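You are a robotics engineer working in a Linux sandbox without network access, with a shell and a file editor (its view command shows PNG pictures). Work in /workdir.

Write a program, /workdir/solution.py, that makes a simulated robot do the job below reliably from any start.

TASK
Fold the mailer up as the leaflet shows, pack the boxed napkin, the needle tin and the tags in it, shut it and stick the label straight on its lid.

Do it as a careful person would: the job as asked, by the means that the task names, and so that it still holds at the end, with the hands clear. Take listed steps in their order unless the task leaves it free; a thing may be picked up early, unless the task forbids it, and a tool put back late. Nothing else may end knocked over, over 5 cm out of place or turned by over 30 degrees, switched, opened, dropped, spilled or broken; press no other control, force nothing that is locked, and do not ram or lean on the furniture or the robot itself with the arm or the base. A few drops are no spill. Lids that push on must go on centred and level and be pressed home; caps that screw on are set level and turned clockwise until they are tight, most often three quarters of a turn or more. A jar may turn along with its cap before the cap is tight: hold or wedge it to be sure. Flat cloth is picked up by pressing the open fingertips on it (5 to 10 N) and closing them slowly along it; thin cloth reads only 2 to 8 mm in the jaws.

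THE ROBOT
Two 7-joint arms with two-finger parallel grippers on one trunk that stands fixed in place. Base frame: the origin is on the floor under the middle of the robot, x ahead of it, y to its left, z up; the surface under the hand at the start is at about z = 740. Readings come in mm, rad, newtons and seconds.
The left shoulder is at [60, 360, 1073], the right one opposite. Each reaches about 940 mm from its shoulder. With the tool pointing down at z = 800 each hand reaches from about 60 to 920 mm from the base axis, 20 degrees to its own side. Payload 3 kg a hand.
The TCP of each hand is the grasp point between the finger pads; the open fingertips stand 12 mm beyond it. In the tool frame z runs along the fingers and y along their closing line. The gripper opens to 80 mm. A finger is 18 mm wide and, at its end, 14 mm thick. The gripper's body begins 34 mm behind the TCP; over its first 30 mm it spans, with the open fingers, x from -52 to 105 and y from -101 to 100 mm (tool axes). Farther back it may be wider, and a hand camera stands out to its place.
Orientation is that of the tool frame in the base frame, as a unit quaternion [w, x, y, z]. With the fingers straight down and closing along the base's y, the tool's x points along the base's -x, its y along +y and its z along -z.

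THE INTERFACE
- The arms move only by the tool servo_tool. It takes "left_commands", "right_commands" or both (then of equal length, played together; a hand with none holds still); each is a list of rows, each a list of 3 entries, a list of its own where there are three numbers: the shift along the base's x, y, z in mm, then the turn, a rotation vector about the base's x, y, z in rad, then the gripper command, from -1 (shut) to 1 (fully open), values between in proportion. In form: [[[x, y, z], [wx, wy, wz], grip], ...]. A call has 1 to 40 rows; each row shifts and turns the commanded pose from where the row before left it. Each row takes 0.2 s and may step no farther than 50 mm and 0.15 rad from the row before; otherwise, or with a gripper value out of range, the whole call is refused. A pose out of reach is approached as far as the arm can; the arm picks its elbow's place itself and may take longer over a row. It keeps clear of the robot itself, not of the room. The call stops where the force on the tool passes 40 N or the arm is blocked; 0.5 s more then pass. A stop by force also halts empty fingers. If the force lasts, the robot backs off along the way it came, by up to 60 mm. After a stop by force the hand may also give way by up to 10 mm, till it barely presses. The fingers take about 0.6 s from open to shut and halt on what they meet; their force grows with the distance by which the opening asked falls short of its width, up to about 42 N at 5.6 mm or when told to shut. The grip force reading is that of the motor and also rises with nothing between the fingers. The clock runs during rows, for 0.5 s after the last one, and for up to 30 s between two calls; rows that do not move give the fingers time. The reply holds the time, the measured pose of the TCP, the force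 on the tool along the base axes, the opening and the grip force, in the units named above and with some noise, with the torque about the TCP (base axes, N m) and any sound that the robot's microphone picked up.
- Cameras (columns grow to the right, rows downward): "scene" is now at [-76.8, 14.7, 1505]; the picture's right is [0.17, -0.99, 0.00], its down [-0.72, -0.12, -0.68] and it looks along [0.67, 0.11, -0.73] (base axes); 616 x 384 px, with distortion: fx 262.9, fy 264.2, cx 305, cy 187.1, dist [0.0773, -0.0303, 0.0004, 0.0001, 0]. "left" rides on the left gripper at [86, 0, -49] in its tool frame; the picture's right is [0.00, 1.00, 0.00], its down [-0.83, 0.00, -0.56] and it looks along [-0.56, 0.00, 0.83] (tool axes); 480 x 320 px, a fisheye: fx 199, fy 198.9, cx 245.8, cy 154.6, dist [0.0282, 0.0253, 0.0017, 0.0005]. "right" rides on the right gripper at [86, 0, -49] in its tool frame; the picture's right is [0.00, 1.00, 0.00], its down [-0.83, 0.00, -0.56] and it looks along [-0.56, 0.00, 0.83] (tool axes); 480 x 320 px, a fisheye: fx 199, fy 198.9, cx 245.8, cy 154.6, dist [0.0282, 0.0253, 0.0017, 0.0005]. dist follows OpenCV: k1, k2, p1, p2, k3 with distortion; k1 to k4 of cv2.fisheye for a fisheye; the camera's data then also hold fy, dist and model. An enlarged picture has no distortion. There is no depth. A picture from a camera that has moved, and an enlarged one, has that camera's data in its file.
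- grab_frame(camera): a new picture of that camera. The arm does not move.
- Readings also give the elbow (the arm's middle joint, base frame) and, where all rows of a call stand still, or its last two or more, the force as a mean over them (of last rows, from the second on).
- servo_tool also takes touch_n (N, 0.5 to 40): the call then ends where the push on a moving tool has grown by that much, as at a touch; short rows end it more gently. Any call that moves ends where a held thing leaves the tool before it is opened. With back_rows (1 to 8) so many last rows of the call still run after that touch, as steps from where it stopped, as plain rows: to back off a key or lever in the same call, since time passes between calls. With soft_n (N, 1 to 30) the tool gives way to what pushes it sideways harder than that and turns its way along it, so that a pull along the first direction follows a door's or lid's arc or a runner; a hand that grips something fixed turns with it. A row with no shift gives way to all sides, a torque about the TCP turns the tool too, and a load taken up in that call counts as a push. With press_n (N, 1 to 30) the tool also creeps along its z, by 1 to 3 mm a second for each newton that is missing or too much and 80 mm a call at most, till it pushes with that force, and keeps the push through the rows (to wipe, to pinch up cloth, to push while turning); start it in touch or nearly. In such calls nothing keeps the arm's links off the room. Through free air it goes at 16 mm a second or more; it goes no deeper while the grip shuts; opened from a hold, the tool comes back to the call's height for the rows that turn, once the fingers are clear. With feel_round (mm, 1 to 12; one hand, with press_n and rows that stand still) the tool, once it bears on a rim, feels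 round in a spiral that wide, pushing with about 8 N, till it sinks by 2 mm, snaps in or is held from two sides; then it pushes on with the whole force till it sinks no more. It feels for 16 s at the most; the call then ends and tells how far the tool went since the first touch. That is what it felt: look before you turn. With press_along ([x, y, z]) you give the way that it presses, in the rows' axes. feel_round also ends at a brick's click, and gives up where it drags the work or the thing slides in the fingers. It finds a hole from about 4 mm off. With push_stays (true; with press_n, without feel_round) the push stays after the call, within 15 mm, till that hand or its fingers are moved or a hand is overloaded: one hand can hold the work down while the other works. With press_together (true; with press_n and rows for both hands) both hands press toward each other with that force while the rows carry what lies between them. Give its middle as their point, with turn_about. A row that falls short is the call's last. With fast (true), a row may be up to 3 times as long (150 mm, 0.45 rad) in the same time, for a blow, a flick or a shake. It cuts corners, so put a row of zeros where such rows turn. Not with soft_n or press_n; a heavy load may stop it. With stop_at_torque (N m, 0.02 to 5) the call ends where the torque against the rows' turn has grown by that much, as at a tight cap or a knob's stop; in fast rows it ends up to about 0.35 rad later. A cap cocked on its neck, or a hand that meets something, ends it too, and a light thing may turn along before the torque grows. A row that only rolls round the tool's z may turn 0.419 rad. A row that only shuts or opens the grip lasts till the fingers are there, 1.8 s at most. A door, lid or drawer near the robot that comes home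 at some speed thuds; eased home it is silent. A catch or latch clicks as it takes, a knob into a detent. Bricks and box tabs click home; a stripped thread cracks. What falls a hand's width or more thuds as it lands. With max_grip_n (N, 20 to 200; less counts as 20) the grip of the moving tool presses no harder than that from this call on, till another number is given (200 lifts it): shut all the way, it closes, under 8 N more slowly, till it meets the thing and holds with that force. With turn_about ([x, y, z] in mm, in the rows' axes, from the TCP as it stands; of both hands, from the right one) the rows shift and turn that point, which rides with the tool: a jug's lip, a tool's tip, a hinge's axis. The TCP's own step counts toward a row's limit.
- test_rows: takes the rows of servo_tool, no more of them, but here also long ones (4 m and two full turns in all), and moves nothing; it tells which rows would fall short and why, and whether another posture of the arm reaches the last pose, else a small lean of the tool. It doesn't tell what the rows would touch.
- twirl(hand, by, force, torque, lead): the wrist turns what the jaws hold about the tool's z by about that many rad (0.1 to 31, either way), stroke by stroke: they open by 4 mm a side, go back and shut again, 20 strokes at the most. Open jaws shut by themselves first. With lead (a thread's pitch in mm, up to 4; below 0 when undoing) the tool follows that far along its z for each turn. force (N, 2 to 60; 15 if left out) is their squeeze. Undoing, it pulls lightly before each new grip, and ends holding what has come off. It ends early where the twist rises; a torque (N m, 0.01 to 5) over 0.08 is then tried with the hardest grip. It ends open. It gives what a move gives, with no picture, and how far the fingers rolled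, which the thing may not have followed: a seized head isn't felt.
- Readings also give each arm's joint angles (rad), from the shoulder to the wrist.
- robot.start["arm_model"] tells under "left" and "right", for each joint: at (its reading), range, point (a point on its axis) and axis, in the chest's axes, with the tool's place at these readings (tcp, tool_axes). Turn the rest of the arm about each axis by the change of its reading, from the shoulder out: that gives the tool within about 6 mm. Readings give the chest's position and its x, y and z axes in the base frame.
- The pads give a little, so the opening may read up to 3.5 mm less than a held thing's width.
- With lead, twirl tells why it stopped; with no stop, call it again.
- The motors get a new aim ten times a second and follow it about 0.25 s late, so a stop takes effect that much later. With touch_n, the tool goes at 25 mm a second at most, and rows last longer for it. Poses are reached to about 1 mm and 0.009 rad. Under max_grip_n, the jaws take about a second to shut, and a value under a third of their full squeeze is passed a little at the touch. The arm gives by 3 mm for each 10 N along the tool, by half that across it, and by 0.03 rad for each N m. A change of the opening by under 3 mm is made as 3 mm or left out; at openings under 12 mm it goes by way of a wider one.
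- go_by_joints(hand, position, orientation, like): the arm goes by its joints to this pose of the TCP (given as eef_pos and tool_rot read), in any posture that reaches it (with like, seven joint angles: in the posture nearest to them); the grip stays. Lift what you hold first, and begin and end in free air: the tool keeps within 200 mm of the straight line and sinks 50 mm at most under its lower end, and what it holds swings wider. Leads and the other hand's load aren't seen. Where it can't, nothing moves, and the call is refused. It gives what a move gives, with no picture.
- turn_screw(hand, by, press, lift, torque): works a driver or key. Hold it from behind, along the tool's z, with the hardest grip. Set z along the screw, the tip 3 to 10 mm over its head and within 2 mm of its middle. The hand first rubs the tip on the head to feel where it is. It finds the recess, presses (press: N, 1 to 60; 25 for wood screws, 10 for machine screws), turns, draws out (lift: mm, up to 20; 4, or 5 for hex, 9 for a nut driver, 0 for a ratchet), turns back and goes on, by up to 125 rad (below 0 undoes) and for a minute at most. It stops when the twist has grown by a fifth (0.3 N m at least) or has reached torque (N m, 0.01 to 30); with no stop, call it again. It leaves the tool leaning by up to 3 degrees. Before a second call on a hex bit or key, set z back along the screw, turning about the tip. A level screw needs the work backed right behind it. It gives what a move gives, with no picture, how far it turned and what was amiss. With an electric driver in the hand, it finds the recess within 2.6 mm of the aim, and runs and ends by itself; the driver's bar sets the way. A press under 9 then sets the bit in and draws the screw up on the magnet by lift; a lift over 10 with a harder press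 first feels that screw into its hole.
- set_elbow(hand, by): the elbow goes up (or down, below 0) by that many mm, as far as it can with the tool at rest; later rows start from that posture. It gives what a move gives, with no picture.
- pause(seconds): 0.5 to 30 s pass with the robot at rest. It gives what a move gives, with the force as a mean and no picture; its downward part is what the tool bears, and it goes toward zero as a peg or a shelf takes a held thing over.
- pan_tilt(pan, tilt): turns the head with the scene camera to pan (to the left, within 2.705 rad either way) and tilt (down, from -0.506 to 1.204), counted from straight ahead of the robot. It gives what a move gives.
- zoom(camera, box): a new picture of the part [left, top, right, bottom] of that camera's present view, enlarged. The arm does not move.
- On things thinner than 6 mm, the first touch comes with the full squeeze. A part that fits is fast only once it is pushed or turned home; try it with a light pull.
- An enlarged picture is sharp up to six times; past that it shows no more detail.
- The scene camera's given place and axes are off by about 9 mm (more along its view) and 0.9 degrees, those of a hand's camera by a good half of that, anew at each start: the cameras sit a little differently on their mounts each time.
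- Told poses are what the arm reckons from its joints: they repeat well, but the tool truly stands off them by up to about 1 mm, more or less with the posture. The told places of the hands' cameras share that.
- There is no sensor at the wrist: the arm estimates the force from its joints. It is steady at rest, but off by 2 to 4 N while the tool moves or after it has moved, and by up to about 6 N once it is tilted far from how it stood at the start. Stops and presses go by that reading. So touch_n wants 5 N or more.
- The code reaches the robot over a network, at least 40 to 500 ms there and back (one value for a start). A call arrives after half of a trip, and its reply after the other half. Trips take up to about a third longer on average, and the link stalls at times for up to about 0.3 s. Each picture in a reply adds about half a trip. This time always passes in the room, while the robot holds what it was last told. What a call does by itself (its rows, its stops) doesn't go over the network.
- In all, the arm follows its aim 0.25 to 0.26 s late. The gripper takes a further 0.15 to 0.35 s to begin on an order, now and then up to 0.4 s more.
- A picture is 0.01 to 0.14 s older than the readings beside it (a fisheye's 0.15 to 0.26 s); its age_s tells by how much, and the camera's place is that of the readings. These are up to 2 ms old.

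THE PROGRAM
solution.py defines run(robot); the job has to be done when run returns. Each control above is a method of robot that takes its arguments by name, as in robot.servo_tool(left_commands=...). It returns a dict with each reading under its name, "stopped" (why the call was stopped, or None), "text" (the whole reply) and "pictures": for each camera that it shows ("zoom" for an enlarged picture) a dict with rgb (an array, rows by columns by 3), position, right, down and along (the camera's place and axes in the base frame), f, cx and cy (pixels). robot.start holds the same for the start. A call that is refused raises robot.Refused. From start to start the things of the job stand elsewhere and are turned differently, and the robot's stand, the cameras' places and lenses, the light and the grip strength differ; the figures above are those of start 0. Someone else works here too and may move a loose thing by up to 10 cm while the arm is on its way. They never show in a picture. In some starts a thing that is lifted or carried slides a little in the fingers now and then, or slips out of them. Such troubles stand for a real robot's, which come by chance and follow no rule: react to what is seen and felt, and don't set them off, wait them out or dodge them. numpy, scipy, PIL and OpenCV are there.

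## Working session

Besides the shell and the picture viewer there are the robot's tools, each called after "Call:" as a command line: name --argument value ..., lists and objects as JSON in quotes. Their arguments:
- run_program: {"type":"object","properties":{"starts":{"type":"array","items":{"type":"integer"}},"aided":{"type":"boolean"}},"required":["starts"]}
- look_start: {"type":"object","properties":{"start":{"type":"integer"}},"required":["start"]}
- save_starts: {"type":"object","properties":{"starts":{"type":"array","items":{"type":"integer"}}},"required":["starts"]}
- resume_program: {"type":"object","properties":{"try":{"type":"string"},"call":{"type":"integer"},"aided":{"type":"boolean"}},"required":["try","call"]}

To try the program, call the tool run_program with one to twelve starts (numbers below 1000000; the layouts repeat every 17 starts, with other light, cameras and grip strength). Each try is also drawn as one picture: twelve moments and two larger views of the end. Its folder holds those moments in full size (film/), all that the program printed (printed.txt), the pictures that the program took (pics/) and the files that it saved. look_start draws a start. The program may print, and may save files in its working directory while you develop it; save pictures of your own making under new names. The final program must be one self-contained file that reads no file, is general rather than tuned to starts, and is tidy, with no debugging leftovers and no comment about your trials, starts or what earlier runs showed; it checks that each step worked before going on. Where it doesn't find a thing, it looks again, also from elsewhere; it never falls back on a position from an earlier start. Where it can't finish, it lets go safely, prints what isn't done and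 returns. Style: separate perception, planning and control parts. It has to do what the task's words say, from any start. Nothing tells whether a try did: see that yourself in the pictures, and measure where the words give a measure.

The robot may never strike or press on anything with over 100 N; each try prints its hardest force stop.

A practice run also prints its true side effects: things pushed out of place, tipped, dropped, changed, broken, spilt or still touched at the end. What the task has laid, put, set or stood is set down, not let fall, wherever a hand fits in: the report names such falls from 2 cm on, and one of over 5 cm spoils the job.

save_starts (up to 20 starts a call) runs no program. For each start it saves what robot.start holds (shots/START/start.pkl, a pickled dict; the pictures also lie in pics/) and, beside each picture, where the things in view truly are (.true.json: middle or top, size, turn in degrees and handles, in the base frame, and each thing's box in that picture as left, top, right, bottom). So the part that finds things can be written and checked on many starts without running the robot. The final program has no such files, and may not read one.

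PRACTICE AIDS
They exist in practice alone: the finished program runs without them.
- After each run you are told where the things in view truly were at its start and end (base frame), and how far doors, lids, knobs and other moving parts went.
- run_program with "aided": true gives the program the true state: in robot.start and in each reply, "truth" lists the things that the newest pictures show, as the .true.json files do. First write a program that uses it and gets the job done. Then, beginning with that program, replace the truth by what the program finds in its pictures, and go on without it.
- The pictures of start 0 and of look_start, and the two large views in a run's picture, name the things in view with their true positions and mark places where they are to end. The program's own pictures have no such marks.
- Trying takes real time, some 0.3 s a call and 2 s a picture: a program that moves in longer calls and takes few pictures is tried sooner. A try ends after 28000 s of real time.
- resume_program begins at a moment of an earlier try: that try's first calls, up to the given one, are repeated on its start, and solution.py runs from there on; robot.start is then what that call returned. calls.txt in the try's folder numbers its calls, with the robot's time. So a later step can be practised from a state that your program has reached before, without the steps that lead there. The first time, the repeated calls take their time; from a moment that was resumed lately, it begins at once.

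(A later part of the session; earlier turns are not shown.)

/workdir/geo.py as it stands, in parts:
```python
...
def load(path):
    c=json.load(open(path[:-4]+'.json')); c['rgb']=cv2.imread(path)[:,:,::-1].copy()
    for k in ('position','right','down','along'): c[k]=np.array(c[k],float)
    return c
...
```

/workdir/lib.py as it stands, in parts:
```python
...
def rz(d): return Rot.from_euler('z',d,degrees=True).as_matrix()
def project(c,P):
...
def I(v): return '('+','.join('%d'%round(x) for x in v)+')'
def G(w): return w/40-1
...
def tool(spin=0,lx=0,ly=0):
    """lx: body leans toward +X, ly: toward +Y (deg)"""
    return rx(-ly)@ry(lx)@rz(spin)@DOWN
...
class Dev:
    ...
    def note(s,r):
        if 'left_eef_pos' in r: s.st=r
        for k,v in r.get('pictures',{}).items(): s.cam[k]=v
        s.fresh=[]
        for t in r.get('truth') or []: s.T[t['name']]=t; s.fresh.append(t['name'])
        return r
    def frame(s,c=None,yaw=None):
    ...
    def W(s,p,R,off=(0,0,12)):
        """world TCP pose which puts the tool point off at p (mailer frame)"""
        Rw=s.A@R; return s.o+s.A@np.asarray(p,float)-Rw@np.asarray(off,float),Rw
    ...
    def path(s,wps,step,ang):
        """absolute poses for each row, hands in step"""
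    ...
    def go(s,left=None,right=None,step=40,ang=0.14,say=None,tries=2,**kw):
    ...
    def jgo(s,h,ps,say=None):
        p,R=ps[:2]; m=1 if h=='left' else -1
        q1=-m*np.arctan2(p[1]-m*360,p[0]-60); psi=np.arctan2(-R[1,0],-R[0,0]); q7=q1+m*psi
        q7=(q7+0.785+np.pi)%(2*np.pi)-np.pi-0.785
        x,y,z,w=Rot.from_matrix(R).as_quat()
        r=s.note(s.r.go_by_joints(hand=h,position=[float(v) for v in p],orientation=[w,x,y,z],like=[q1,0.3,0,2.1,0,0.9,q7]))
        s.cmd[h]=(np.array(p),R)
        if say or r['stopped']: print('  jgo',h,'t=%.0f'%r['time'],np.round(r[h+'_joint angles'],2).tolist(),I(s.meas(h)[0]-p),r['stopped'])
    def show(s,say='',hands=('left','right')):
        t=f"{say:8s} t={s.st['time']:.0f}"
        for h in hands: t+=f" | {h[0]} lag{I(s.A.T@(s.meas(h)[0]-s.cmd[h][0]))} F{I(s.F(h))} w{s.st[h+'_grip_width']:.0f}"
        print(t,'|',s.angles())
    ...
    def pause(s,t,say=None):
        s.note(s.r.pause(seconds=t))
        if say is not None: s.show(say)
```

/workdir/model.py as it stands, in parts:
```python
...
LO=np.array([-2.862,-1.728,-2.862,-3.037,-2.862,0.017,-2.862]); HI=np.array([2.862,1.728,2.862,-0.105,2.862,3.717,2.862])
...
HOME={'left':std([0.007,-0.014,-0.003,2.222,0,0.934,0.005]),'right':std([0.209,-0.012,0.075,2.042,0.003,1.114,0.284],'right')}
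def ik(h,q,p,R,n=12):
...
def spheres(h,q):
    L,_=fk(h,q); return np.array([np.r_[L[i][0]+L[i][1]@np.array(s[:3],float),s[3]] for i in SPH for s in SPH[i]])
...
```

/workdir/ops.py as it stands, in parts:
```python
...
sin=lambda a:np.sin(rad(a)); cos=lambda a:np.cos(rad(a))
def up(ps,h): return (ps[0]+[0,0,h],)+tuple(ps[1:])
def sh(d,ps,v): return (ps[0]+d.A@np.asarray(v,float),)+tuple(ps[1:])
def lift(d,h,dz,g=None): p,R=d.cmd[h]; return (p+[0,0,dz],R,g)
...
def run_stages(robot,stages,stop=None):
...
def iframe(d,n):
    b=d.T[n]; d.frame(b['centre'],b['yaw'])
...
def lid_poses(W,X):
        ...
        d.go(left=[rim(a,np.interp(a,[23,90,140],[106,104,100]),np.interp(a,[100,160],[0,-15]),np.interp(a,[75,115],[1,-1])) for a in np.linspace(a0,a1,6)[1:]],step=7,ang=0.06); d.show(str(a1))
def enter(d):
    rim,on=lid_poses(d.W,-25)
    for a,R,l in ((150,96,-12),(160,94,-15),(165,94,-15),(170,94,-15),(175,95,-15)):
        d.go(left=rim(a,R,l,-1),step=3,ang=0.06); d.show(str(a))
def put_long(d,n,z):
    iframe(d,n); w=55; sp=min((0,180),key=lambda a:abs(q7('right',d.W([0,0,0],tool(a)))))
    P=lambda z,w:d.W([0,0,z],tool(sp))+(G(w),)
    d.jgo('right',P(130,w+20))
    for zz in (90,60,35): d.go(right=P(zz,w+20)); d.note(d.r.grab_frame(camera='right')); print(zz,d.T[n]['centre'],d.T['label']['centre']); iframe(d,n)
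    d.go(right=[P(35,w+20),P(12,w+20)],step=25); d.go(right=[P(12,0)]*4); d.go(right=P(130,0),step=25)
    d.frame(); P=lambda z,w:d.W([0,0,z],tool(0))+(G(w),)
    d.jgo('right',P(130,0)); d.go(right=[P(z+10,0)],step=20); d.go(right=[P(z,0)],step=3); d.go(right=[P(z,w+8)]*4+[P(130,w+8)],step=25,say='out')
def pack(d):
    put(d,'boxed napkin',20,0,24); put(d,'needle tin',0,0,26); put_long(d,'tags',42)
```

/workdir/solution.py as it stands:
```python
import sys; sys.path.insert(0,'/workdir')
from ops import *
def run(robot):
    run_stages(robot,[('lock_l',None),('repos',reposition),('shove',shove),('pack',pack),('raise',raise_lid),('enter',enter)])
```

Call:
resume_program --try "069_start13" --call 246 --aided true

```text
start 13: the program ran to its end; ended at 857 s after 66 calls; force stops 0; side effects: mailer lid is still touched; mailer flap is still touched; mailer right side is still touched; mailer right roll is still touched; picture: runs/072_start13/film.png
truly, at the start (base frame, mm): mailer middle [556.0, 215.0, 741.0], turned -70.0 degrees; boxed napkin middle [547.0, -271.0, 754.0], turned -108.0 degrees; mailer inside top [559.0, 216.0, 743.0], turned -70.0 degrees; needle tin middle [488.0, -198.0, 754.0], turned -115.0 degrees; tags middle [455.0, -288.0, 754.0], turned -106.0 degrees; label middle [636.0, -304.0, 821.0], turned -110.0 degrees; label feeder middle [679.0, -319.0, 783.0], turned -110.0 degrees; mailer back wall middle [635.0, 243.0, 741.0], turned to -0.0 degrees (shut 90.0, open 0.0); order board middle [589.0, -286.0, 743.0], turned -110.0 degrees; mailer right outer wall middle [596.0, 101.0, 741.0], turned to -0.0 degrees (shut 90.0, open 0.0); mailer front wall middle [477.0, 186.0, 741.0], turned to 0.0 degrees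 (shut 90.0, open 0.0); mailer right back ear middle [669.0, 141.0, 741.0], turned to 0.0 degrees (shut 90.0, open 0.0); mailer right front ear middle [514.0, 86.0, 741.0], turned to -0.0 degrees (shut 90.0, open 0.0); mailer right wall top middle [608.0, 67.0, 741.0], turned to -0.0 degrees (shut 90.0, open 0.0); mailer right inner wall middle [620.0, 34.0, 741.0], turned to -0.0 degrees (shut 90.0, open 0.0); mailer left outer wall middle [515.0, 329.0, 741.0], turned to -0.0 degrees (shut 90.0, open 0.0)
truly, at the end (base frame, mm): mailer middle [545.0, 201.0, 741.0], turned -92.0 degrees; mailer inside top [549.0, 200.0, 743.0], turned -92.0 degrees; needle tin middle [545.0, 201.0, 767.0], turned -92.0 degrees; label middle [636.0, -304.0, 821.0], turned -110.0 degrees; mailer right wall top middle [542.0, 116.0, 807.0], turned to 77.2 degrees (shut 90.0, open 0.0); mailer right lid wing middle [542.0, 126.0, 787.0], turned to 96.7 degrees (shut 90.0, open 0.0); mailer tuck flap middle [480.0, 203.0, 791.0], turned to 58.3 degrees (shut 90.0, open 0.0); mailer right outer wall middle [541.0, 112.0, 774.0], turned to 89.9 degrees (shut 90.0, open 0.0); mailer right inner wall middle [542.0, 119.0, 776.0], turned to 102.0 degrees (shut 90.0, open 0.0); mailer right front ear middle [513.0, 117.0, 772.0], turned to 89.5 degrees (shut 90.0, open 0.0); mailer front wall middle [494.0, 203.0, 774.0], turned to 90.9 degrees (shut 90.0, open 0.0); mailer lid middle [547.0, 201.0, 811.0], turned to 85.3 degrees (shut 90.0, open 0.0); mailer left wall top middle [548.0, 286.0, 807.0], turned to 90.3 degrees (shut 90.0, open 0.0); mailer left lid wing middle [548.0, 278.0, 787.0], turned to 89.2 degrees (shut 90.0, open 0.0); mailer left outer wall middle [548.0, 289.0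, 774.0], turned to 89.6 degrees (shut 90.0, open 0.0); mailer back wall middle [596.0, 199.0, 774.0], turned to 90.1 degrees (shut 90.0, open 0.0)
truly, parts that move: mailer back wall turns from 90 (shut) to 0 (open) degrees: -0 at the start, -0 to 91.2 on the way, 90.1 at the end; mailer right outer wall turns from 90 (shut) to 0 (open) degrees: -0 at the start, -0 to 89.9 on the way, 89.9 at the end; mailer front wall turns from 90 (shut) to 0 (open) degrees: 0 at the start, 0 to 90.9 on the way, 90.9 at the end; mailer right back ear turns from 90 (shut) to 0 (open) degrees: 0 at the start, 0 to 0 on the way, 0 at the end; mailer right front ear turns from 90 (shut) to 0 (open) degrees: -0 at the start, -0 to 89.5 on the way, 89.5 at the end; mailer right wall top turns from 90 (shut) to 0 (open) degrees: -0 at the start, -0 to 77.9 on the way, 77.2 at the end; mailer right inner wall turns from 90 (shut) to 0 (open) degrees: -0 at the start, -0 to 102 on the way, 102 at the end; mailer left outer wall turns from 90 (shut) to 0 (open) degrees: -0 at the start, -0 to 89.6 on the way, 89.6 at the end
04.0, 821.0]
35 [509.0, -304.0, 754.0] [636.0, -304.0, 821.0]
out      t=810 | r lag(0,0,0) F(-2,0,1) w63 | B=89 F=89 Lid=-87 lI=88 lO=90 lT=91 lW=89 rI=102 rO=90 rT=77 rW=97 M(0,0,1) y-90 t0
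== mark pack t=811.8 B=89 F=89 Lid=-87 lI=88 lO=90 lT=91 lW=89 rI=102 rO=90 rT=77 rW=97 M(0,0,1) y-90 t0
hold     t=826 | r lag(0,0,5) F(-2,-3,11) w67 | B=89 F=89 Lid=-87 Tuck=66 lI=88 lT=91 lW=89 rI=102 rO=90 rT=77 rW=97 M(0,0,1) y-90 t0
near     t=830 | l lag(1,0,1) F(0,1,0) w44 | B=90 F=89 Lid=-75 Tuck=76 lI=88 lT=91 lW=89 rI=102 rO=90 rT=77 rW=97 M(0,0,1) y-90 t0
45       t=833 | l lag(0,0,0) F(1,2,0) w44 | r lag(0,1,5) F(-1,-2,10) w66 | B=91 F=89 Lid=-52 Tuck=73 lI=88 lT=91 lW=89 rI=102 rO=90 rT=77 rW=97 M(0,0,1) y-90 t0
70       t=836 | l lag(0,0,0) F(0,1,2) w44 | r lag(0,1,5) F(-2,-2,10) w66 | B=91 F=89 Lid=-28 Tuck=73 lI=88 lT=91 lW=89 rI=102 rO=90 rT=77 rW=97 M(0,0,1) y-90 t0
95       t=839 | l lag(0,0,0) F(0,-1,3) w44 | r lag(0,1,5) F(-2,-1,10) w66 | B=91 F=89 Lid=2 Tuck=78 lI=88 lT=91 lW=89 rI=102 rO=90 rT=77 rW=97 M(0,0,1) y-90 t0
120      t=842 | l lag(0,0,1) F(-1,1,3) w44 | r lag(0,1,5) F(-1,-1,11) w66 | B=91 F=89 Lid=28 Tuck=70 lI=88 lT=91 lW=89 rI=102 rO=90 rT=77 rW=97 M(0,0,1) y-90 t0
140      t=845 | l lag(0,-1,1) F(-1,-2,4) w44 | r lag(0,1,5) F(-1,-1,10) w66 | B=89 F=90 Lid=50 Tuck=70 lI=88 lT=91 lW=89 rI=102 rO=90 rT=77 rW=97 M(0,0,1) y-90 t0
== mark raise t=846.0 B=89 F=90 Lid=50 Tuck=70 lI=88 lT=91 lW=89 rI=102 rO=90 rT=77 rW=97 M(0,0,1) y-90 t0
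150      t=848 | l lag(0,-2,0) F(-2,-1,2) w44 | r lag(0,1,5) F(-1,0,9) w66 | B=88 F=90 Lid=63 Tuck=70 lI=88 lT=91 lW=89 rI=102 rO=90 rT=77 rW=97 M(-1,2,1) y-91 t0
160      t=850 | l lag(0,-1,0) F(0,-1,3) w44 | r lag(0,1,4) F(-1,0,8) w66 | F=90 Lid=73 Tuck=68 lI=89 lO=90 lT=91 lW=89 rI=102 rO=90 rT=77 rW=97 M(-2,4,2) y-92 t0
165      t=852 | l lag(0,0,1) F(-1,0,3) w44 | r lag(0,1,4) F(-1,0,8) w66 | F=90 Lid=77 Tuck=68 lI=89 lO=90 lT=91 lW=89 rI=102 rO=90 rT=77 rW=97 M(-2,5,1) y-92 t0
170      t=853 | l lag(-1,0,1) F(-1,-1,2) w44 | r lag(0,1,4) F(-1,0,8) w66 | F=90 Lid=81 Tuck=68 lI=89 lO=90 lT=91 lW=89 rI=102 rO=90 rT=77 rW=97 M(-2,5,1) y-92 t0
175      t=855 | l lag(-1,0,0) F(0,0,3) w44 | r lag(0,1,4) F(-1,0,8) w66 | F=91 Lid=85 Tuck=58 lI=89 lO=90 lT=90 lW=89 rI=102 rO=90 rT=77 rW=97 M(-2,5,1) y-92 t0
== mark enter t=856.5 F=91 Lid=85 Tuck=58 lI=89 lO=90 lT=90 lW=89 rI=102 rO=90 rT=77 rW=97 M(-2,5,1) y-92 t0
  snap : F=91 Lid=85 Tuck=58 lI=89 lT=90 lW=89 rI=102 rO=90 rT=77 rW=97 rfe=90 M(-2,5,1) y-92 t0
```

```bash
cd /workdir; python3 - <<'EOF'
s=open('ops.py').read()
a=s.index('def enter(d):'); b=s.index('def put_long')
s=s[:a]+'''def enter(d):
    rim,on=lid_poses(d.W,-25)
    d.go(left=[rim(a,102,-10,-1) for a in (150,160)],step=5); d.pause(2,'held')
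    d.go(left=[rim(a,104,-10,-1) for a in (150,140,130,120,110)]+[rim(115,140,-10,-1)],step=10,say='free')
    d.go(right=sh(d,d.cmd['right'],(0,0,-5)),step=1.5,say='hold')
    d.note(d.r.grab_frame(camera='scene')); d.frame(); rim,on=lid_poses(d.W,-15)
    th=90-d.T['mailer lid']['now']; r=45
    d.go(left=[on(th,67,r,-15,25),on(th,67,r,-15,4)],step=10,say='near')
    for t,tau in ((th,75),((th+40)/2,90),(41,102),(39,112),(33,113),(27,110)):
        d.go(left=on(t,tau,r,-15),step=2.5); d.show(f'{t:.0f} {tau}')
def press_lid(d):
    rim,on=lid_poses(d.W,-15)
    d.go(left=[on(27,110,45,-15,14)],step=4,say='off'); d.pause(1,'rest')
    P=lambda z:d.W([-15,-30,z],tool(0))+(G(44),)
    d.go(left=[lift(d,'left',50),P(150)],step=15,say='over')
    for z in (100,85,76,72,69,66): d.go(left=P(z),step=3 if z>80 else 1,say=str(z))
    d.pause(3); d.go(left=P(130),step=8,say='free'); d.pause(3,'rest')
'''+s[b:]
open('ops.py','w').write(s)
EOF
sed -i "s/('enter',enter)/('enter',enter),('press',press_lid)/" solution.py; grep pause runs/072_start13/calls.txt | tail -3
```

```text
293 811.8 s pause
305 846.0 s pause
311 856.5 s pause
```

Call:
resume_program --try "072_start13" --call 305 --aided true

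```text
start 13: the program ran to its end; ended at 908 s after 27 calls; force stops 0; side effects: mailer right side is still touched; mailer right roll is still touched; picture: runs/073_start13/film.png
truly, at the start (base frame, mm): mailer middle [556.0, 215.0, 741.0], turned -70.0 degrees; boxed napkin middle [547.0, -271.0, 754.0], turned -108.0 degrees; mailer inside top [559.0, 216.0, 743.0], turned -70.0 degrees; needle tin middle [488.0, -198.0, 754.0], turned -115.0 degrees; tags middle [455.0, -288.0, 754.0], turned -106.0 degrees; label middle [636.0, -304.0, 821.0], turned -110.0 degrees; label feeder middle [679.0, -319.0, 783.0], turned -110.0 degrees; mailer back wall middle [635.0, 243.0, 741.0], turned to -0.0 degrees (shut 90.0, open 0.0); order board middle [589.0, -286.0, 743.0], turned -110.0 degrees; mailer right outer wall middle [596.0, 101.0, 741.0], turned to -0.0 degrees (shut 90.0, open 0.0); mailer front wall middle [477.0, 186.0, 741.0], turned to 0.0 degrees (shut 90.0, open 0.0); mailer right back ear middle [669.0, 141.0, 741.0], turned to 0.0 degrees (shut 90.0, open 0.0); mailer right front ear middle [514.0, 86.0, 741.0], turned to -0.0 degrees (shut 90.0, open 0.0); mailer right wall top middle [608.0, 67.0, 741.0], turned to -0.0 degrees (shut 90.0, open 0.0); mailer right inner wall middle [620.0, 34.0, 741.0], turned to -0.0 degrees (shut 90.0, open 0.0); mailer left outer wall middle [515.0, 329.0, 741.0], turned to -0.0 degrees (shut 90.0, open 0.0)
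truly, at the end (base frame, mm): mailer middle [541.0, 200.0, 741.0], turned -90.0 degrees; boxed napkin middle [542.0, 200.0, 751.0], turned -90.0 degrees; mailer inside top [545.0, 200.0, 743.0], turned -90.0 degrees; needle tin middle [542.0, 200.0, 767.0], turned -90.0 degrees; tags middle [541.0, 200.0, 783.0], turned -90.0 degrees; label middle [636.0, -304.0, 821.0], turned -110.0 degrees; mailer right wall top middle [542.0, 115.0, 807.0], turned to 77.1 degrees (shut 90.0, open 0.0); mailer right outer wall middle [542.0, 112.0, 774.0], turned to 90.4 degrees (shut 90.0, open 0.0); mailer right inner wall middle [542.0, 119.0, 776.0], turned to 102.1 degrees (shut 90.0, open 0.0); mailer right front ear middle [513.0, 115.0, 773.0], turned to 90.0 degrees (shut 90.0, open 0.0); mailer right lid wing middle [575.0, 125.0, 858.0], turned to 95.4 degrees (shut 90.0, open 0.0); mailer tuck flap middle [575.0, 200.0, 910.0], turned to 87.6 degrees (shut 90.0, open 0.0); mailer lid middle [599.0, 200.0, 856.0], turned to -4.6 degrees (shut 90.0, open 0.0); mailer left lid wing middle [575.0, 277.0, 858.0], turned to 89.2 degrees (shut 90.0, open 0.0); mailer left wall top middle [541.0, 285.0, 806.0], turned to 90.7 degrees (shut 90.0, open 0.0); mailer front wall middle [490.0, 200.0, 774.0], turned to 89.6 degrees (shut 90.0, open 0.0)
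truly, parts that move: mailer back wall turns from 90 (shut) to 0 (open) degrees: -0 at the start, -0 to 91.2 on the way, 89.2 at the end; mailer right outer wall turns from 90 (shut) to 0 (open) degrees: -0 at the start, -0 to 90.4 on the way, 90.4 at the end; mailer front wall turns from 90 (shut) to 0 (open) degrees: 0 at the start, 0 to 90.6 on the way, 89.6 at the end; mailer right back ear turns from 90 (shut) to 0 (open) degrees: 0 at the start, 0 to 0 on the way, 0 at the end; mailer right front ear turns from 90 (shut) to 0 (open) degrees: -0 at the start, -0 to 90 on the way, 90 at the end; mailer right wall top turns from 90 (shut) to 0 (open) degrees: -0 at the start, -0 to 77.9 on the way, 77.1 at the end; mailer right inner wall turns from 90 (shut) to 0 (open) degrees: -0 at the start, -0 to 102.1 on the way, 102.1 at the end; mailer left outer wall turns from 90 (shut) to 0 (open) degrees: -0 at the start, -0 to 89.6 on the way, 89.6 at the end
 r lag(0,1,10) F(0,-2,19) w66 | B=90 F=90 Lid=32 Tuck=89 lT=91 lW=89 rI=102 rO=90 rT=77 rW=97 M(0,0,1) y-90 t0
41 102   t=870 | l lag(0,-1,0) F(-3,-1,1) w44 | r lag(0,1,10) F(-1,-2,19) w66 | F=90 Lid=50 Tuck=100 lI=88 lT=91 lW=89 rI=102 rO=90 rT=77 rW=97 M(0,0,1) y-90 t0
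39 112   t=871 | l lag(0,-1,0) F(0,-3,0) w44 | r lag(0,1,10) F(-1,-2,19) w66 | F=90 Lid=50 Tuck=111 lI=89 lT=91 lW=89 rI=102 rO=90 rT=77 rW=97 M(0,0,1) y-90 t0
33 113   t=873 | l lag(0,-1,0) F(3,0,3) w44 | r lag(0,1,10) F(-1,-2,18) w66 | F=90 Lid=30 Tuck=91 lI=89 lT=91 lW=89 rI=102 rO=90 rT=77 rW=97 M(0,0,1) y-90 t0
27 110   t=875 | l lag(0,0,2) F(1,0,7) w44 | r lag(0,1,10) F(-1,-1,18) w66 | F=90 Lid=34 Tuck=102 lI=89 lT=91 lW=89 rI=102 rO=90 rT=77 rW=97 M(0,0,1) y-90 t0
== mark enter t=876.1 F=90 Lid=34 Tuck=102 lI=89 lT=91 lW=89 rI=102 rO=90 rT=77 rW=97 M(0,0,1) y-90 t0
off      t=878 | l lag(0,0,0) F(0,2,1) w44 | F=90 Lid=39 Tuck=78 lI=89 lT=91 lW=89 rI=102 rO=90 rT=77 rW=97 M(0,0,1) y-90 t0
rest     t=880 | l lag(0,0,0) F(0,2,1) w44 | r lag(0,1,10) F(-1,-1,18) w66 | F=90 Lid=39 Tuck=78 lI=89 lT=91 lW=89 rI=102 rO=90 rT=77 rW=97 M(0,0,1) y-90 t0
over     t=882 | l lag(0,-1,0) F(1,0,1) w44 | B=90 F=90 Lid=9 Tuck=68 lT=91 lW=89 rI=102 rO=90 rT=77 rW=97 M(0,0,1) y-90 t0
100      t=886 | l lag(0,0,2) F(0,0,6) w44 | F=90 Lid=10 Tuck=102 lI=89 lT=91 lW=89 rI=102 rO=90 rT=77 rW=97 M(-1,0,1) y-90 t0
85       t=888 | l lag(0,-1,1) F(0,-2,5) w44 | F=90 Lid=11 Tuck=134 lI=89 lT=91 lW=89 rI=102 rO=90 rT=77 rW=95 M(-1,0,1) y-90 t0
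76       t=891 | l lag(0,-1,1) F(0,-2,4) w44 | F=90 Lid=9 Tuck=140 lI=89 lT=91 lW=89 rI=102 rO=90 rT=77 rW=95 M(-1,0,1) y-90 t0
72       t=893 | l lag(0,0,1) F(-1,-4,4) w44 | F=90 Lid=7 Tuck=142 lI=89 lT=91 lW=89 rI=102 rO=90 rT=77 rW=95 M(-1,0,1) y-90 t0
69       t=894 | l lag(1,0,1) F(-2,-2,4) w44 | F=90 Lid=7 Tuck=145 lI=89 lT=91 lW=89 rI=102 rO=90 rT=77 rW=95 M(-1,0,1) y-90 t0
66       t=896 | l lag(1,-1,0) F(0,-1,2) w44 | F=90 Lid=7 Tuck=146 lI=89 lT=91 lW=89 rI=102 rO=90 rT=77 rW=95 M(-1,0,1) y-90 t0
free     t=902 | l lag(0,-1,0) F(0,1,1) w44 | B=89 F=90 Lid=-5 Tuck=88 lT=91 lW=89 rI=102 rO=90 rT=77 rW=95 M(-1,0,1) y-90 t0
rest     t=906 | l lag(0,-1,0) F(0,0,1) w44 | r lag(0,2,9) F(0,-1,18) w66 | B=89 F=90 Lid=-5 Tuck=88 lT=91 lW=89 rI=102 rO=90 rT=77 rW=95 M(-1,0,1) y-90 t0
== mark press t=907.5 B=89 F=90 Lid=-5 Tuck=88 lT=91 lW=89 rI=102 rO=90 rT=77 rW=95 M(-1,0,1) y-90 t0
  snap : F=90 Lid=-5 Tuck=88 lT=91 lW=89 rI=102 rO=90 rT=77 rW=95 rfe=90 M(-1,0,1) y-90 t0
```

```bash
cd /workdir; head -9 runs/073_start13/printed.txt | cut -c1-170
```

```text
held     t=852 | l lag(0,0,1) F(0,1,0) w44 | r lag(0,1,5) F(-1,-1,11) w66 | F=90 Lid=68 Tuck=70 lI=88 lT=91 lW=89 rI=102 rO=90 rT=77 rW=97 M(0,0,1) y-90 t0
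free     t=855 | l lag(0,0,0) F(0,1,1) w44 | B=90 F=90 Lid=13 Tuck=68 lT=91 lW=89 rI=102 rO=90 rT=77 rW=97 M(0,1,1) y-90 t0
hold     t=857 | r lag(0,1,10) F(0,-3,19) w66 | B=90 F=90 Lid=13 Tuck=68 lT=91 lW=89 rI=102 rO=90 rT=77 rW=97 M(0,1,1) y-90 t0
near     t=859 | l lag(0,-1,0) F(-1,2,-1) w44 | B=90 F=90 Lid=14 Tuck=69 lT=91 lW=89 rI=102 rO=90 rT=77 rW=97 M(0,0,1) y-90 t0
77 75    t=861 | l lag(0,-1,0) F(-2,2,2) w44 | r lag(0,1,10) F(1,-3,20) w66 | B=90 F=90 Lid=14 Tuck=78 lT=91 lW=89 rI=102 rO=90 rT=77 rW=97 M(0,0,1) y-90 t0
58 90    t=866 | l lag(0,0,0) F(-2,2,0) w44 | r lag(0,1,10) F(0,-2,19) w66 | B=90 F=90 Lid=32 Tuck=89 lT=91 lW=89 rI=102 rO=90 rT=77 rW=97 M(0,0,1) y-90 t0
41 102   t=870 | l lag(0,-1,0) F(-3,-1,1) w44 | r lag(0,1,10) F(-1,-2,19) w66 | F=90 Lid=50 Tuck=100 lI=88 lT=91 lW=89 rI=102 rO=90 rT=77 rW=97 M(0,0,1) y-90 t0
39 112   t=871 | l lag(0,-1,0) F(0,-3,0) w44 | r lag(0,1,10) F(-1,-2,19) w66 | F=90 Lid=50 Tuck=111 lI=89 lT=91 lW=89 rI=102 rO=90 rT=77 rW=97 M(0,0,1) y-90 t0
33 113   t=873 | l lag(0,-1,0) F(3,0,3) w44 | r lag(0,1,10) F(-1,-2,18) w66 | F=90 Lid=30 Tuck=91 lI=89 lT=91 lW=89 rI=102 rO=90 rT=77 rW=97 M(0,0,1) y-90 t0
```

```bash
cd /workdir; cat >> ops.py <<'EOF'
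def lid2(W,X=0):
    H=np.array([X,51.5,66.5]); T=lambda l:tool(-90,0,l); s=np.sign(T(0)[1,1])
    rim=lambda a,R,lean,edge:W(H+R*np.array([0,cos(a),sin(a)]),T(lean),(0,14*edge*s,12))+(G(0),)
    palm=lambda Y,z,lean,y:W([X,Y,z],T(lean),(0,y*s,-34))+(G(0),)
    return rim,palm
def raise_lid(d):
    d.note(d.r.grab_frame(camera='scene')); d.frame(); rim,palm=lid2(d.W)
    H=d.W([89.7,0,68],tool(90,35,0),(-1,0,12))+(G(66),)
    d.jgo('right',up(H,90)); d.jgo('left',up(rim(16,150,0,-1),90))
    d.go(right=[up(H,90),up(H,8)],left=[up(rim(16,150,0,-1),90),rim(16,150,0,-1)],step=20)
    d.go(right=[H,sh(d,H,(1,0,-11))],step=1.5,say='hold')
    d.go(left=[rim(18,125,0,-1),rim(23,106,0,-1)],step=4,say='near')
    for a0,a1 in ((23,70),(70,120),(120,160)):
        d.go(left=[rim(a,np.interp(a,[23,90,140],[106,104,103]),0,np.interp(a,[75,125],[-1,1])) for a in np.linspace(a0,a1,8)[1:]],step=9,ang=0.06); d.show(str(a1),['left'])
    d.go(left=[rim(a,105,0,1) for a in (150,135,120,105)]+[rim(105,150,0,1)],step=12,say='free')
def enter(d):
    rim,palm=lid2(d.W)
    for P in ([(112,150,0),(116,120,0)],[(122,100,0),(128,90,0)],[(140,90,0),(150,90,0)],[(160,90,-5),(170,90,-10)],[(177,91,-10)]):
        d.go(left=[rim(*p,1) for p in P],step=3,say=str(P[-1]))
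    d.go(left=[rim(178,106,-6,1)],step=2,say='off')
    for Y,z in ((-56,112),(-56,100),(-56,85),(-56,72),(-56,69),(-56,66),(-56,63)): d.go(left=palm(Y,z,-2,25),step=3 if z>70 else 1,say=str(z))
def press_lid(d):
    d.pause(3); d.go(left=lift(d,'left',20),step=2,say='free'); d.go(left=lift(d,'left',70),step=10,say='free'); d.pause(5,'rest')
EOF
```

```text
(no output)
```

Call:
resume_program --try "072_start13" --call 293 --aided true

```text
start 13: the program ran to its end; ended at 895 s after 31 calls; force stops 0; side effects: mailer right side is still touched; mailer right roll is still touched; picture: runs/074_start13/film.png
truly, at the start (base frame, mm): mailer middle [556.0, 215.0, 741.0], turned -70.0 degrees; boxed napkin middle [547.0, -271.0, 754.0], turned -108.0 degrees; mailer inside top [559.0, 216.0, 743.0], turned -70.0 degrees; needle tin middle [488.0, -198.0, 754.0], turned -115.0 degrees; tags middle [455.0, -288.0, 754.0], turned -106.0 degrees; label middle [636.0, -304.0, 821.0], turned -110.0 degrees; label feeder middle [679.0, -319.0, 783.0], turned -110.0 degrees; mailer back wall middle [635.0, 243.0, 741.0], turned to -0.0 degrees (shut 90.0, open 0.0); order board middle [589.0, -286.0, 743.0], turned -110.0 degrees; mailer right outer wall middle [596.0, 101.0, 741.0], turned to -0.0 degrees (shut 90.0, open 0.0); mailer front wall middle [477.0, 186.0, 741.0], turned to 0.0 degrees (shut 90.0, open 0.0); mailer right back ear middle [669.0, 141.0, 741.0], turned to 0.0 degrees (shut 90.0, open 0.0); mailer right front ear middle [514.0, 86.0, 741.0], turned to -0.0 degrees (shut 90.0, open 0.0); mailer right wall top middle [608.0, 67.0, 741.0], turned to -0.0 degrees (shut 90.0, open 0.0); mailer right inner wall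 middle [620.0, 34.0, 741.0], turned to -0.0 degrees (shut 90.0, open 0.0); mailer left outer wall middle [515.0, 329.0, 741.0], turned to -0.0 degrees (shut 90.0, open 0.0)
truly, at the end (base frame, mm): mailer middle [542.0, 200.0, 741.0], turned -90.0 degrees; mailer inside top [546.0, 200.0, 743.0], turned -90.0 degrees; needle tin middle [542.0, 200.0, 767.0], turned -90.0 degrees; label middle [636.0, -304.0, 821.0], turned -110.0 degrees; mailer right wall top middle [542.0, 115.0, 807.0], turned to 77.2 degrees (shut 90.0, open 0.0); mailer right lid wing middle [544.0, 125.0, 782.0], turned to 96.7 degrees (shut 90.0, open 0.0); mailer right outer wall middle [542.0, 111.0, 774.0], turned to 90.2 degrees (shut 90.0, open 0.0); mailer right inner wall middle [542.0, 118.0, 776.0], turned to 102.0 degrees (shut 90.0, open 0.0); mailer right front ear middle [513.0, 115.0, 773.0], turned to 90.0 degrees (shut 90.0, open 0.0); mailer tuck flap middle [493.0, 199.0, 776.0], turned to 89.1 degrees (shut 90.0, open 0.0); mailer front wall middle [490.0, 199.0, 774.0], turned to 89.6 degrees (shut 90.0, open 0.0); mailer lid middle [543.0, 200.0, 806.0], turned to 90.5 degrees (shut 90.0, open 0.0); mailer back wall middle [593.0, 200.0, 774.0], turned to 90.3 degrees (shut 90.0, open 0.0); mailer left wall top middle [541.0, 285.0, 806.0], turned to 90.9 degrees (shut 90.0, open 0.0); mailer left lid wing middle [543.0, 277.0, 782.0], turned to 89.2 degrees (shut 90.0, open 0.0); mailer left inner wall middle [542.0, 281.0, 775.0], turned to 88.5 degrees (shut 90.0, open 0.0)
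truly, parts that move: mailer back wall turns from 90 (shut) to 0 (open) degrees: -0 at the start, -0 to 90.9 on the way, 90.3 at the end; mailer right outer wall turns from 90 (shut) to 0 (open) degrees: -0 at the start, -0 to 90.4 on the way, 90.2 at the end; mailer front wall turns from 90 (shut) to 0 (open) degrees: 0 at the start, 0 to 90.6 on the way, 89.6 at the end; mailer right back ear turns from 90 (shut) to 0 (open) degrees: 0 at the start, 0 to 0 on the way, 0 at the end; mailer right front ear turns from 90 (shut) to 0 (open) degrees: -0 at the start, -0 to 90 on the way, 90 at the end; mailer right wall top turns from 90 (shut) to 0 (open) degrees: -0 at the start, -0 to 77.9 on the way, 77.2 at the end; mailer right inner wall turns from 90 (shut) to 0 (open) degrees: -0 at the start, -0 to 102 on the way, 102 at the end; mailer left outer wall turns from 90 (shut) to 0 (open) degrees: -0 at the start, -0 to 89.6 on the way, 89.6 at the end
W=89 rI=102 rO=90 rT=77 rW=97 M(0,1,1) y-90 t0
== mark raise t=845.8 B=90 F=89 Lid=8 Tuck=68 lT=91 lW=89 rI=102 rO=90 rT=77 rW=97 M(0,1,1) y-90 t0
(116, 120, 0) t=850 | l lag(0,-1,1) F(1,-1,1) w0 | B=90 F=89 Lid=8 Tuck=73 lT=91 lW=89 rI=102 rO=90 rT=77 rW=97 M(0,1,1) y-90 t0
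(128, 90, 0) t=854 | l lag(0,-1,1) F(-1,-1,3) w0 | B=90 F=89 Lid=14 Tuck=114 lT=91 lW=89 rI=102 rO=90 rT=77 rW=97 M(0,1,1) y-90 t0
(150, 90, 0) t=857 | l lag(0,-1,2) F(-1,-1,2) w0 | B=90 F=89 Lid=36 Tuck=113 lT=91 lW=89 rI=102 rO=90 rT=77 rW=97 M(0,1,1) y-90 t0
(170, 90, -10) t=860 | l lag(0,-1,1) F(-2,-1,2) w0 | F=89 Lid=56 Tuck=113 lI=88 lT=91 lW=89 rI=102 rO=90 rT=77 rW=97 M(0,1,1) y-90 t0
(177, 91, -10) t=862 | l lag(0,-1,1) F(-4,-2,2) w0 | F=89 Lid=63 Tuck=110 lI=88 lT=91 lW=89 rI=102 rO=90 rT=77 rW=97 M(0,1,1) y-90 t0
off      t=865 | l lag(0,-1,1) F(1,2,0) w0 | B=89 F=89 Lid=64 Tuck=105 lT=91 lW=89 rI=102 rO=90 rT=77 rW=97 M(0,2,1) y-90 t0
112      t=866 | l lag(0,-1,0) F(-1,0,1) w0 | B=89 F=89 Lid=64 Tuck=105 lT=91 lW=89 rI=102 rO=90 rT=77 rW=97 M(0,2,1) y-90 t0
100      t=868 | l lag(0,-1,1) F(-1,0,2) w0 | B=89 F=89 Lid=71 Tuck=102 lT=91 lW=89 rI=102 rO=90 rT=77 rW=97 M(0,2,1) y-90 t0
85       t=870 | l lag(0,-1,0) F(-1,3,1) w0 | B=90 F=89 Lid=80 Tuck=98 lI=88 lW=89 rI=102 rO=90 rT=77 rW=97 M(0,2,1) y-90 t0
72       t=872 | l lag(0,0,0) F(0,1,1) w0 | B=90 F=89 Lid=88 Tuck=92 lI=88 lW=89 rI=102 rO=90 rT=77 rW=97 M(0,2,1) y-90 t0
69       t=874 | l lag(0,-1,0) F(1,1,0) w0 | B=90 F=89 Lid=89 Tuck=91 lI=88 lW=89 rI=102 rO=90 rT=77 rW=97 M(0,2,1) y-90 t0
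66       t=875 | l lag(0,0,1) F(1,1,2) w0 | B=90 F=89 Lid=90 Tuck=89 lI=88 lW=89 rI=102 rO=90 rT=77 rW=97 M(0,2,1) y-90 t0
63       t=876 | l lag(0,0,3) F(0,0,8) w0 | B=90 F=90 Lid=91 Tuck=89 lI=88 lW=89 rI=102 rO=90 rT=77 rW=97 M(0,2,1) y-90 t0
== mark enter t=877.8 B=90 F=90 Lid=91 Tuck=89 lI=88 lW=89 rI=102 rO=90 rT=77 rW=97 M(-1,2,1) y-90 t0
free     t=885 | l lag(0,0,1) F(1,1,0) w0 | B=90 F=90 Lid=91 Tuck=89 lI=88 lW=89 rI=102 rO=90 rT=77 rW=97 M(-1,2,1) y-90 t0
free     t=887 | l lag(0,-1,0) F(1,0,1) w0 | B=90 F=90 Lid=91 Tuck=89 lT=91 lW=89 rI=102 rO=90 rT=77 rW=97 M(-1,2,1) y-90 t0
rest     t=893 | l lag(0,-1,0) F(1,0,1) w0 | r lag(-1,2,9) F(-1,0,17) w66 | B=90 F=90 Lid=90 Tuck=89 lT=91 lW=89 rI=102 rO=90 rT=77 rW=97 M(-1,2,1) y-90 t0
== mark press t=894.1 B=90 F=90 Lid=90 Tuck=89 lT=91 lW=89 rI=102 rO=90 rT=77 rW=97 M(-1,2,1) y-90 t0
  snap : B=90 F=90 Lid=90 Tuck=89 lT=91 rI=102 rO=90 rT=77 rW=97 rfe=90 M(-1,2,1) y-90 t0
```

```bash
cd /workdir; cat $(ls -d runs/* | tail -1)/printed.txt | sed 's/ l[IOT]=[0-9]*//g; s/ r[IOT]=[0-9]*//g' | cut -c1-150 | head -14
```

```text
hold     t=826 | r lag(-1,0,10) F(1,-5,21) w66 | B=89 F=89 Lid=-87 Tuck=66 lW=89 rW=97 M(0,0,1) y-90 t0
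near     t=829 | l lag(0,0,1) F(0,2,0) w0 | B=90 F=89 Lid=-90 Tuck=94 lW=89 rW=97 M(0,0,1) y-90 t0
70       t=833 | l lag(0,-1,1) F(0,3,2) w0 | B=91 F=89 Lid=-44 Tuck=96 lW=89 rW=97 M(0,0,2) y-90 t0
120      t=837 | l lag(0,-1,1) F(0,0,2) w0 | B=91 F=89 Lid=20 Tuck=86 lW=89 rW=97 M(0,0,1) y-90 t0
160      t=840 | l lag(0,-1,1) F(-1,1,0) w0 | B=90 F=89 Lid=62 Tuck=80 lW=89 rW=97 M(0,1,1) y-90 t0
free     t=844 | l lag(0,-1,1) F(1,0,0) w0 | B=90 F=89 Lid=8 Tuck=68 lW=89 rW=97 M(0,1,1) y-90 t0
== mark raise t=845.8 B=90 F=89 Lid=8 Tuck=68 lW=89 rW=97 M(0,1,1) y-90 t0
(116, 120, 0) t=850 | l lag(0,-1,1) F(1,-1,1) w0 | B=90 F=89 Lid=8 Tuck=73 lW=89 rW=97 M(0,1,1) y-90 t0
(128, 90, 0) t=854 | l lag(0,-1,1) F(-1,-1,3) w0 | B=90 F=89 Lid=14 Tuck=114 lW=89 rW=97 M(0,1,1) y-90 t0
(150, 90, 0) t=857 | l lag(0,-1,2) F(-1,-1,2) w0 | B=90 F=89 Lid=36 Tuck=113 lW=89 rW=97 M(0,1,1) y-90 t0
(170, 90, -10) t=860 | l lag(0,-1,1) F(-2,-1,2) w0 | F=89 Lid=56 Tuck=113 lW=89 rW=97 M(0,1,1) y-90 t0
(177, 91, -10) t=862 | l lag(0,-1,1) F(-4,-2,2) w0 | F=89 Lid=63 Tuck=110 lW=89 rW=97 M(0,1,1) y-90 t0
off      t=865 | l lag(0,-1,1) F(1,2,0) w0 | B=89 F=89 Lid=64 Tuck=105 lW=89 rW=97 M(0,2,1) y-90 t0
112      t=866 | l lag(0,-1,0) F(-1,0,1) w0 | B=89 F=89 Lid=64 Tuck=105 lW=89 rW=97 M(0,2,1) y-90 t0
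```

```bash
cd /workdir
grep pause runs/074_start13/calls.txt | tail -2
cat > c.py <<'EOF'
from model import *
import json,glob
rng=np.random.default_rng(0)
def solve(h,p,R):
    best=None
    for k in range(14):
        q=HOME[h].copy(); m=1 if h=='left' else -1
        q[0]=np.arctan2(p[1]-m*360,p[0]-60); q[6]=rng.uniform(-2.5,2.5)
        if k>2: q[:6]+=rng.normal(0,[.5,.3,.7,.3,1.2,.5])
        q,e=ik(h,np.clip(q,LO,HI),p,R,40)
        if e<1:
            mg=np.minimum(q-LO,HI-q).min(); mg=min(mg,-0.5-q[3])
            if spheres(h,q)[12:,2].min()<800: continue
            if best is None or mg>best: best=mg
    return best
for s in range(17):
    T={}
    for f in glob.glob(f'/workdir/shots/{s}/pics/*.true.json'):
        for t in json.load(open(f))['things']: T[t['name']]=t
    L=T['label']; A=rz(L['yaw']); p=np.array(L['centre'])+A@[0,-33,3]; o=f"{s:2d} {I(L['centre'][:2])} {L['yaw']:5.0f}"
    for h in ('right','left'):
        o+=' | '+h[0]
        for lean in (25,35,45,60):
            v=[solve(h,p,A@tool(sp,0,-lean)) for sp in (90,-90)]; v=[x for x in v if x is not None]
            o+=' %4.2f'%max(v) if v else '   - '
    print(o)
EOF
python3 c.py
```

```text
322 892.8 s pause
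323 894.1 s pause
 0 (637,-156)   101 | r 0.84 0.54   -    -  | l   -    -    -    - 
 1 (592,-125)   -54 | r 0.77 0.73 0.32 0.09 | l 0.90 0.88 0.84 0.76
 2 (698,-204)   177 | r 0.94 0.87 0.79 0.61 | l 0.42 0.54 0.57 0.58
 3 (616,-290)    67 | r 1.05 0.94 0.81 0.37 | l   -    -    -    - 
 4 (509,-193)   112 | r 1.05 1.12 1.00 0.79 | l 0.70 0.56 0.35   - 
 5 (583,-275)  -141 | r 0.70 0.71 0.71 0.73 | l 0.81 0.74 0.55 0.20
 6 (602,-222)  -175 | r 1.05 1.10 1.10 0.99 | l 0.85 0.85 0.85 0.84
 7 (784,-159)   -24 | r 0.93 0.93 0.93 0.90 | l   -    -    -    - 
 8 (588,-150)    97 | r 1.00 0.88 0.63   -  | l   -    -    -    - 
 9 (724,-175)    76 | r 0.18   -    -    -  | l   -    -    -    - 
10 (521,-334)  -175 | r 0.67 0.70 0.75 0.83 | l 0.75 0.76 0.76 0.76
11 (654,-288)   -90 | r 0.58 0.58 0.33   -  | l   -  0.31 0.43 0.45
12 (621,-300)   178 | r 1.06 1.10 1.10 0.98 | l 0.41 0.56 0.58 0.60
13 (636,-304)  -110 | r 0.77 0.80 0.66 0.47 | l 0.44 0.59 0.61 0.60
14 (739,-62)    19 | r 0.79 0.75 0.70 0.58 | l   -    -    -    - 
15 (626,-119)   -11 | r 0.98 0.96 0.95 0.95 | l   -    -    -    - 
16 (575,-170)  -115 | r 0.72 0.71 0.71 0.69 | l 0.94 0.85 0.83 0.49/workdir/model.py:29: RuntimeWarning: divide by zero encountered in scalar divide
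  q=np.clip(q+dq*min(1,0.3/np.abs(dq).max()),LO,HI)
```

```bash
cd /workdir; cat >> ops.py <<'EOF'
def jfree(d,h,ps):
    p,R=ps[:2]; x,y,z,w=Rot.from_matrix(R).as_quat()
    r=d.note(d.r.go_by_joints(hand=h,position=[float(v) for v in p],orientation=[w,x,y,z])); d.cmd[h]=(np.array(p),R)
    print('  jfree',h,np.round(r[h+'_joint angles'],2).tolist(),r['stopped'])
def lab(d,say=''):
    L=d.T['label']; print('   label',say,I(d.A.T@(np.array(L['centre'])-d.o)),L['yaw'],L['tilt'],L['foot_top_z'],L['size'])
def watch(d,at,r=60,cam='left'):
    d.note(d.r.grab_frame(camera=cam)) if cam not in d.cam else None
    c=dict(d.cam[cam]); P=d.o+d.A@np.asarray(at,float); u=project(c,P); k=c['f']*r/np.linalg.norm(P-c['position'])
    d.note(d.r.zoom(camera=cam,box=[int(u[0]-1.5*k),int(u[1]-k),int(u[0]+1.5*k),int(u[1]+k)]))
def label_a(d):
    d.note(d.r.grab_frame(camera='scene')); iframe(d,'label'); lean=25
    d.jgo('left',d.W([-190,-30,125],tool(90,-25,0))); d.note(d.r.grab_frame(camera='left'))
    R=tool(90,0,-lean); s=np.sign(R[1,1])
    A=lambda y,z,w:d.W([0,y,81+z],R,(0,s*w/2,12))+(G(w),)
    B=lambda y,z,w:d.W([0,y,81+z],R,(0,-s*w/2,4))+(G(w),)
    jfree(d,'right',B(-47,80,40)); d.go(right=[B(-47,80,40),B(-47,0,40)],step=20); watch(d,(0,-25,85)); lab(d)
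    d.go(right=[B(-35.5,0,40)],step=2); watch(d,(0,-25,85)); lab(d,'push')
    d.go(right=[B(-34,5,40),B(-31,10,40)],step=2); watch(d,(0,-25,85)); lab(d,'up')
    d.go(right=[B(-26,12,30),A(-19,2,12)],step=1.5); watch(d,(0,-25,85)); lab(d,'in')
    d.go(right=[A(-19,1.5,w) for w in (9,6,3,0,0,0,0)],say='pinch'); watch(d,(0,-25,85)); lab(d,'pinch')
    d.go(right=[A(-12,25,0)],step=3); watch(d,(0,-15,95)); lab(d,'peel')
    d.go(right=[A(0,60,0),A(0,90,0)],step=4,say='up'); watch(d,(0,10,130),80); lab(d,'up')
EOF
cat > solution.py <<'EOF'
import sys; sys.path.insert(0,'/workdir')
from ops import *
def run(robot):
    run_stages(robot,[('label',label_a)])
EOF
```

```text
(no output)
```

Call:
run_program --starts '[13]' --aided true

```text
start 13: the program crashed; ended at 9 s after 6 calls; force stops 0; side effects: none; picture: runs/075_start13/film.png
truly, at the start (base frame, mm): mailer middle [556.0, 215.0, 741.0], turned -70.0 degrees; boxed napkin middle [547.0, -271.0, 754.0], turned -108.0 degrees; mailer inside top [559.0, 216.0, 743.0], turned -70.0 degrees; needle tin middle [488.0, -198.0, 754.0], turned -115.0 degrees; tags middle [455.0, -288.0, 754.0], turned -106.0 degrees; label middle [636.0, -304.0, 821.0], turned -110.0 degrees; label feeder middle [679.0, -319.0, 783.0], turned -110.0 degrees; mailer back wall middle [635.0, 243.0, 741.0], turned to -0.0 degrees (shut 90.0, open 0.0); order board middle [589.0, -286.0, 743.0], turned -110.0 degrees; mailer right outer wall middle [596.0, 101.0, 741.0], turned to -0.0 degrees (shut 90.0, open 0.0); mailer front wall middle [477.0, 186.0, 741.0], turned to 0.0 degrees (shut 90.0, open 0.0); mailer right back ear middle [669.0, 141.0, 741.0], turned to 0.0 degrees (shut 90.0, open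 0.0); mailer right front ear middle [514.0, 86.0, 741.0], turned to -0.0 degrees (shut 90.0, open 0.0); mailer right wall top middle [608.0, 67.0, 741.0], turned to -0.0 degrees (shut 90.0, open 0.0); mailer right inner wall middle [620.0, 34.0, 741.0], turned to -0.0 degrees (shut 90.0, open 0.0); mailer left outer wall middle [515.0, 329.0, 741.0], turned to -0.0 degrees (shut 90.0, open 0.0)
truly, at the end (base frame, mm): mailer middle [556.0, 215.0, 741.0], turned -70.0 degrees; boxed napkin middle [547.0, -271.0, 754.0], turned -108.0 degrees; mailer inside top [559.0, 216.0, 743.0], turned -70.0 degrees; needle tin middle [488.0, -198.0, 754.0], turned -115.0 degrees; tags middle [455.0, -288.0, 754.0], turned -106.0 degrees; label middle [636.0, -304.0, 821.0], turned -110.0 degrees; order board middle [589.0, -286.0, 743.0], turned -110.0 degrees; label feeder middle [679.0, -319.0, 783.0], turned -110.0 degrees; mailer right inner wall middle [620.0, 34.0, 741.0], turned to -0.0 degrees (shut 90.0, open 0.0); mailer right wall top middle [608.0, 67.0, 741.0], turned to -0.0 degrees (shut 90.0, open 0.0); mailer right outer wall middle [596.0, 101.0, 741.0], turned to -0.0 degrees (shut 90.0, open 0.0); mailer right back ear middle [669.0, 141.0, 741.0], turned to 0.0 degrees (shut 90.0, open 0.0); mailer right front ear middle [514.0, 86.0, 741.0], turned to -0.0 degrees (shut 90.0, open 0.0); mailer right lid wing middle [746.0, 175.0, 741.0], turned to 0.0 degrees (shut 90.0, open 0.0); mailer leaflet middle [951.0, 75.0, 873.0], turned -97.0 degrees; mailer back wall middle [635.0, 243.0, 741.0], turned to -0.0 degrees (shut 90.0, open 0.0)
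truly, parts that move: mailer back wall turns from 90 (shut) to 0 (open) degrees: -0 at the start, -0 to -0 on the way, -0 at the end; mailer right outer wall turns from 90 (shut) to 0 (open) degrees: -0 at the start, -0 to -0 on the way, -0 at the end; mailer front wall turns from 90 (shut) to 0 (open) degrees: 0 at the start, 0 to 0 on the way, 0 at the end; mailer right back ear turns from 90 (shut) to 0 (open) degrees: 0 at the start, 0 to 0 on the way, 0 at the end; mailer right front ear turns from 90 (shut) to 0 (open) degrees: -0 at the start, -0 to -0 on the way, -0 at the end; mailer right wall top turns from 90 (shut) to 0 (open) degrees: -0 at the start, -0 to -0 on the way, -0 at the end; mailer right inner wall turns from 90 (shut) to 0 (open) degrees: -0 at the start, -0 to -0 on the way, -0 at the end; mailer left outer wall turns from 90 (shut) to 0 (open) degrees: -0 at the start, -0 to -0 on the way, -0 at the end
  jfree right [0.3, 0.18, -0.22, 2.41, -0.74, 0.21, -0.43] None
Traceback (most recent call last):
  File "solution.py", line 4, in run
    run_stages(robot,[('label',label_a)])
    ~~~~~~~~~~^^^^^^^^^^^^^^^^^^^^^^^^^^^
  File "/workdir/ops.py", line 40, in run_stages
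    f(d); d.mark(n)
    ~^^^
  File "/workdir/ops.py", line 311, in label_a
    jfree(d,'right',B(-47,80,40)); d.go(right=[B(-47,80,40),B(-47,0,40)],step=20); watch(d,(0,-25,85)); lab(d)
                                                                                   ~~~~~^^^^^^^^^^^^^^
  File "/workdir/ops.py", line 304, in watch
    d.note(d.r.zoom(camera=cam,box=[int(u[0]-1.5*k),int(u[1]-k),int(u[0]+1.5*k),int(u[1]+k)]))
           ~~~~~~~~^^^^^^^^^^^^^^^^^^^^^^^^^^^^^^^^^^^^^^^^^^^^^^^^^^^^^^^^^^^^^^^^^^^^^^^^^^
Refused: -110 is not a number from 0 to 320
```

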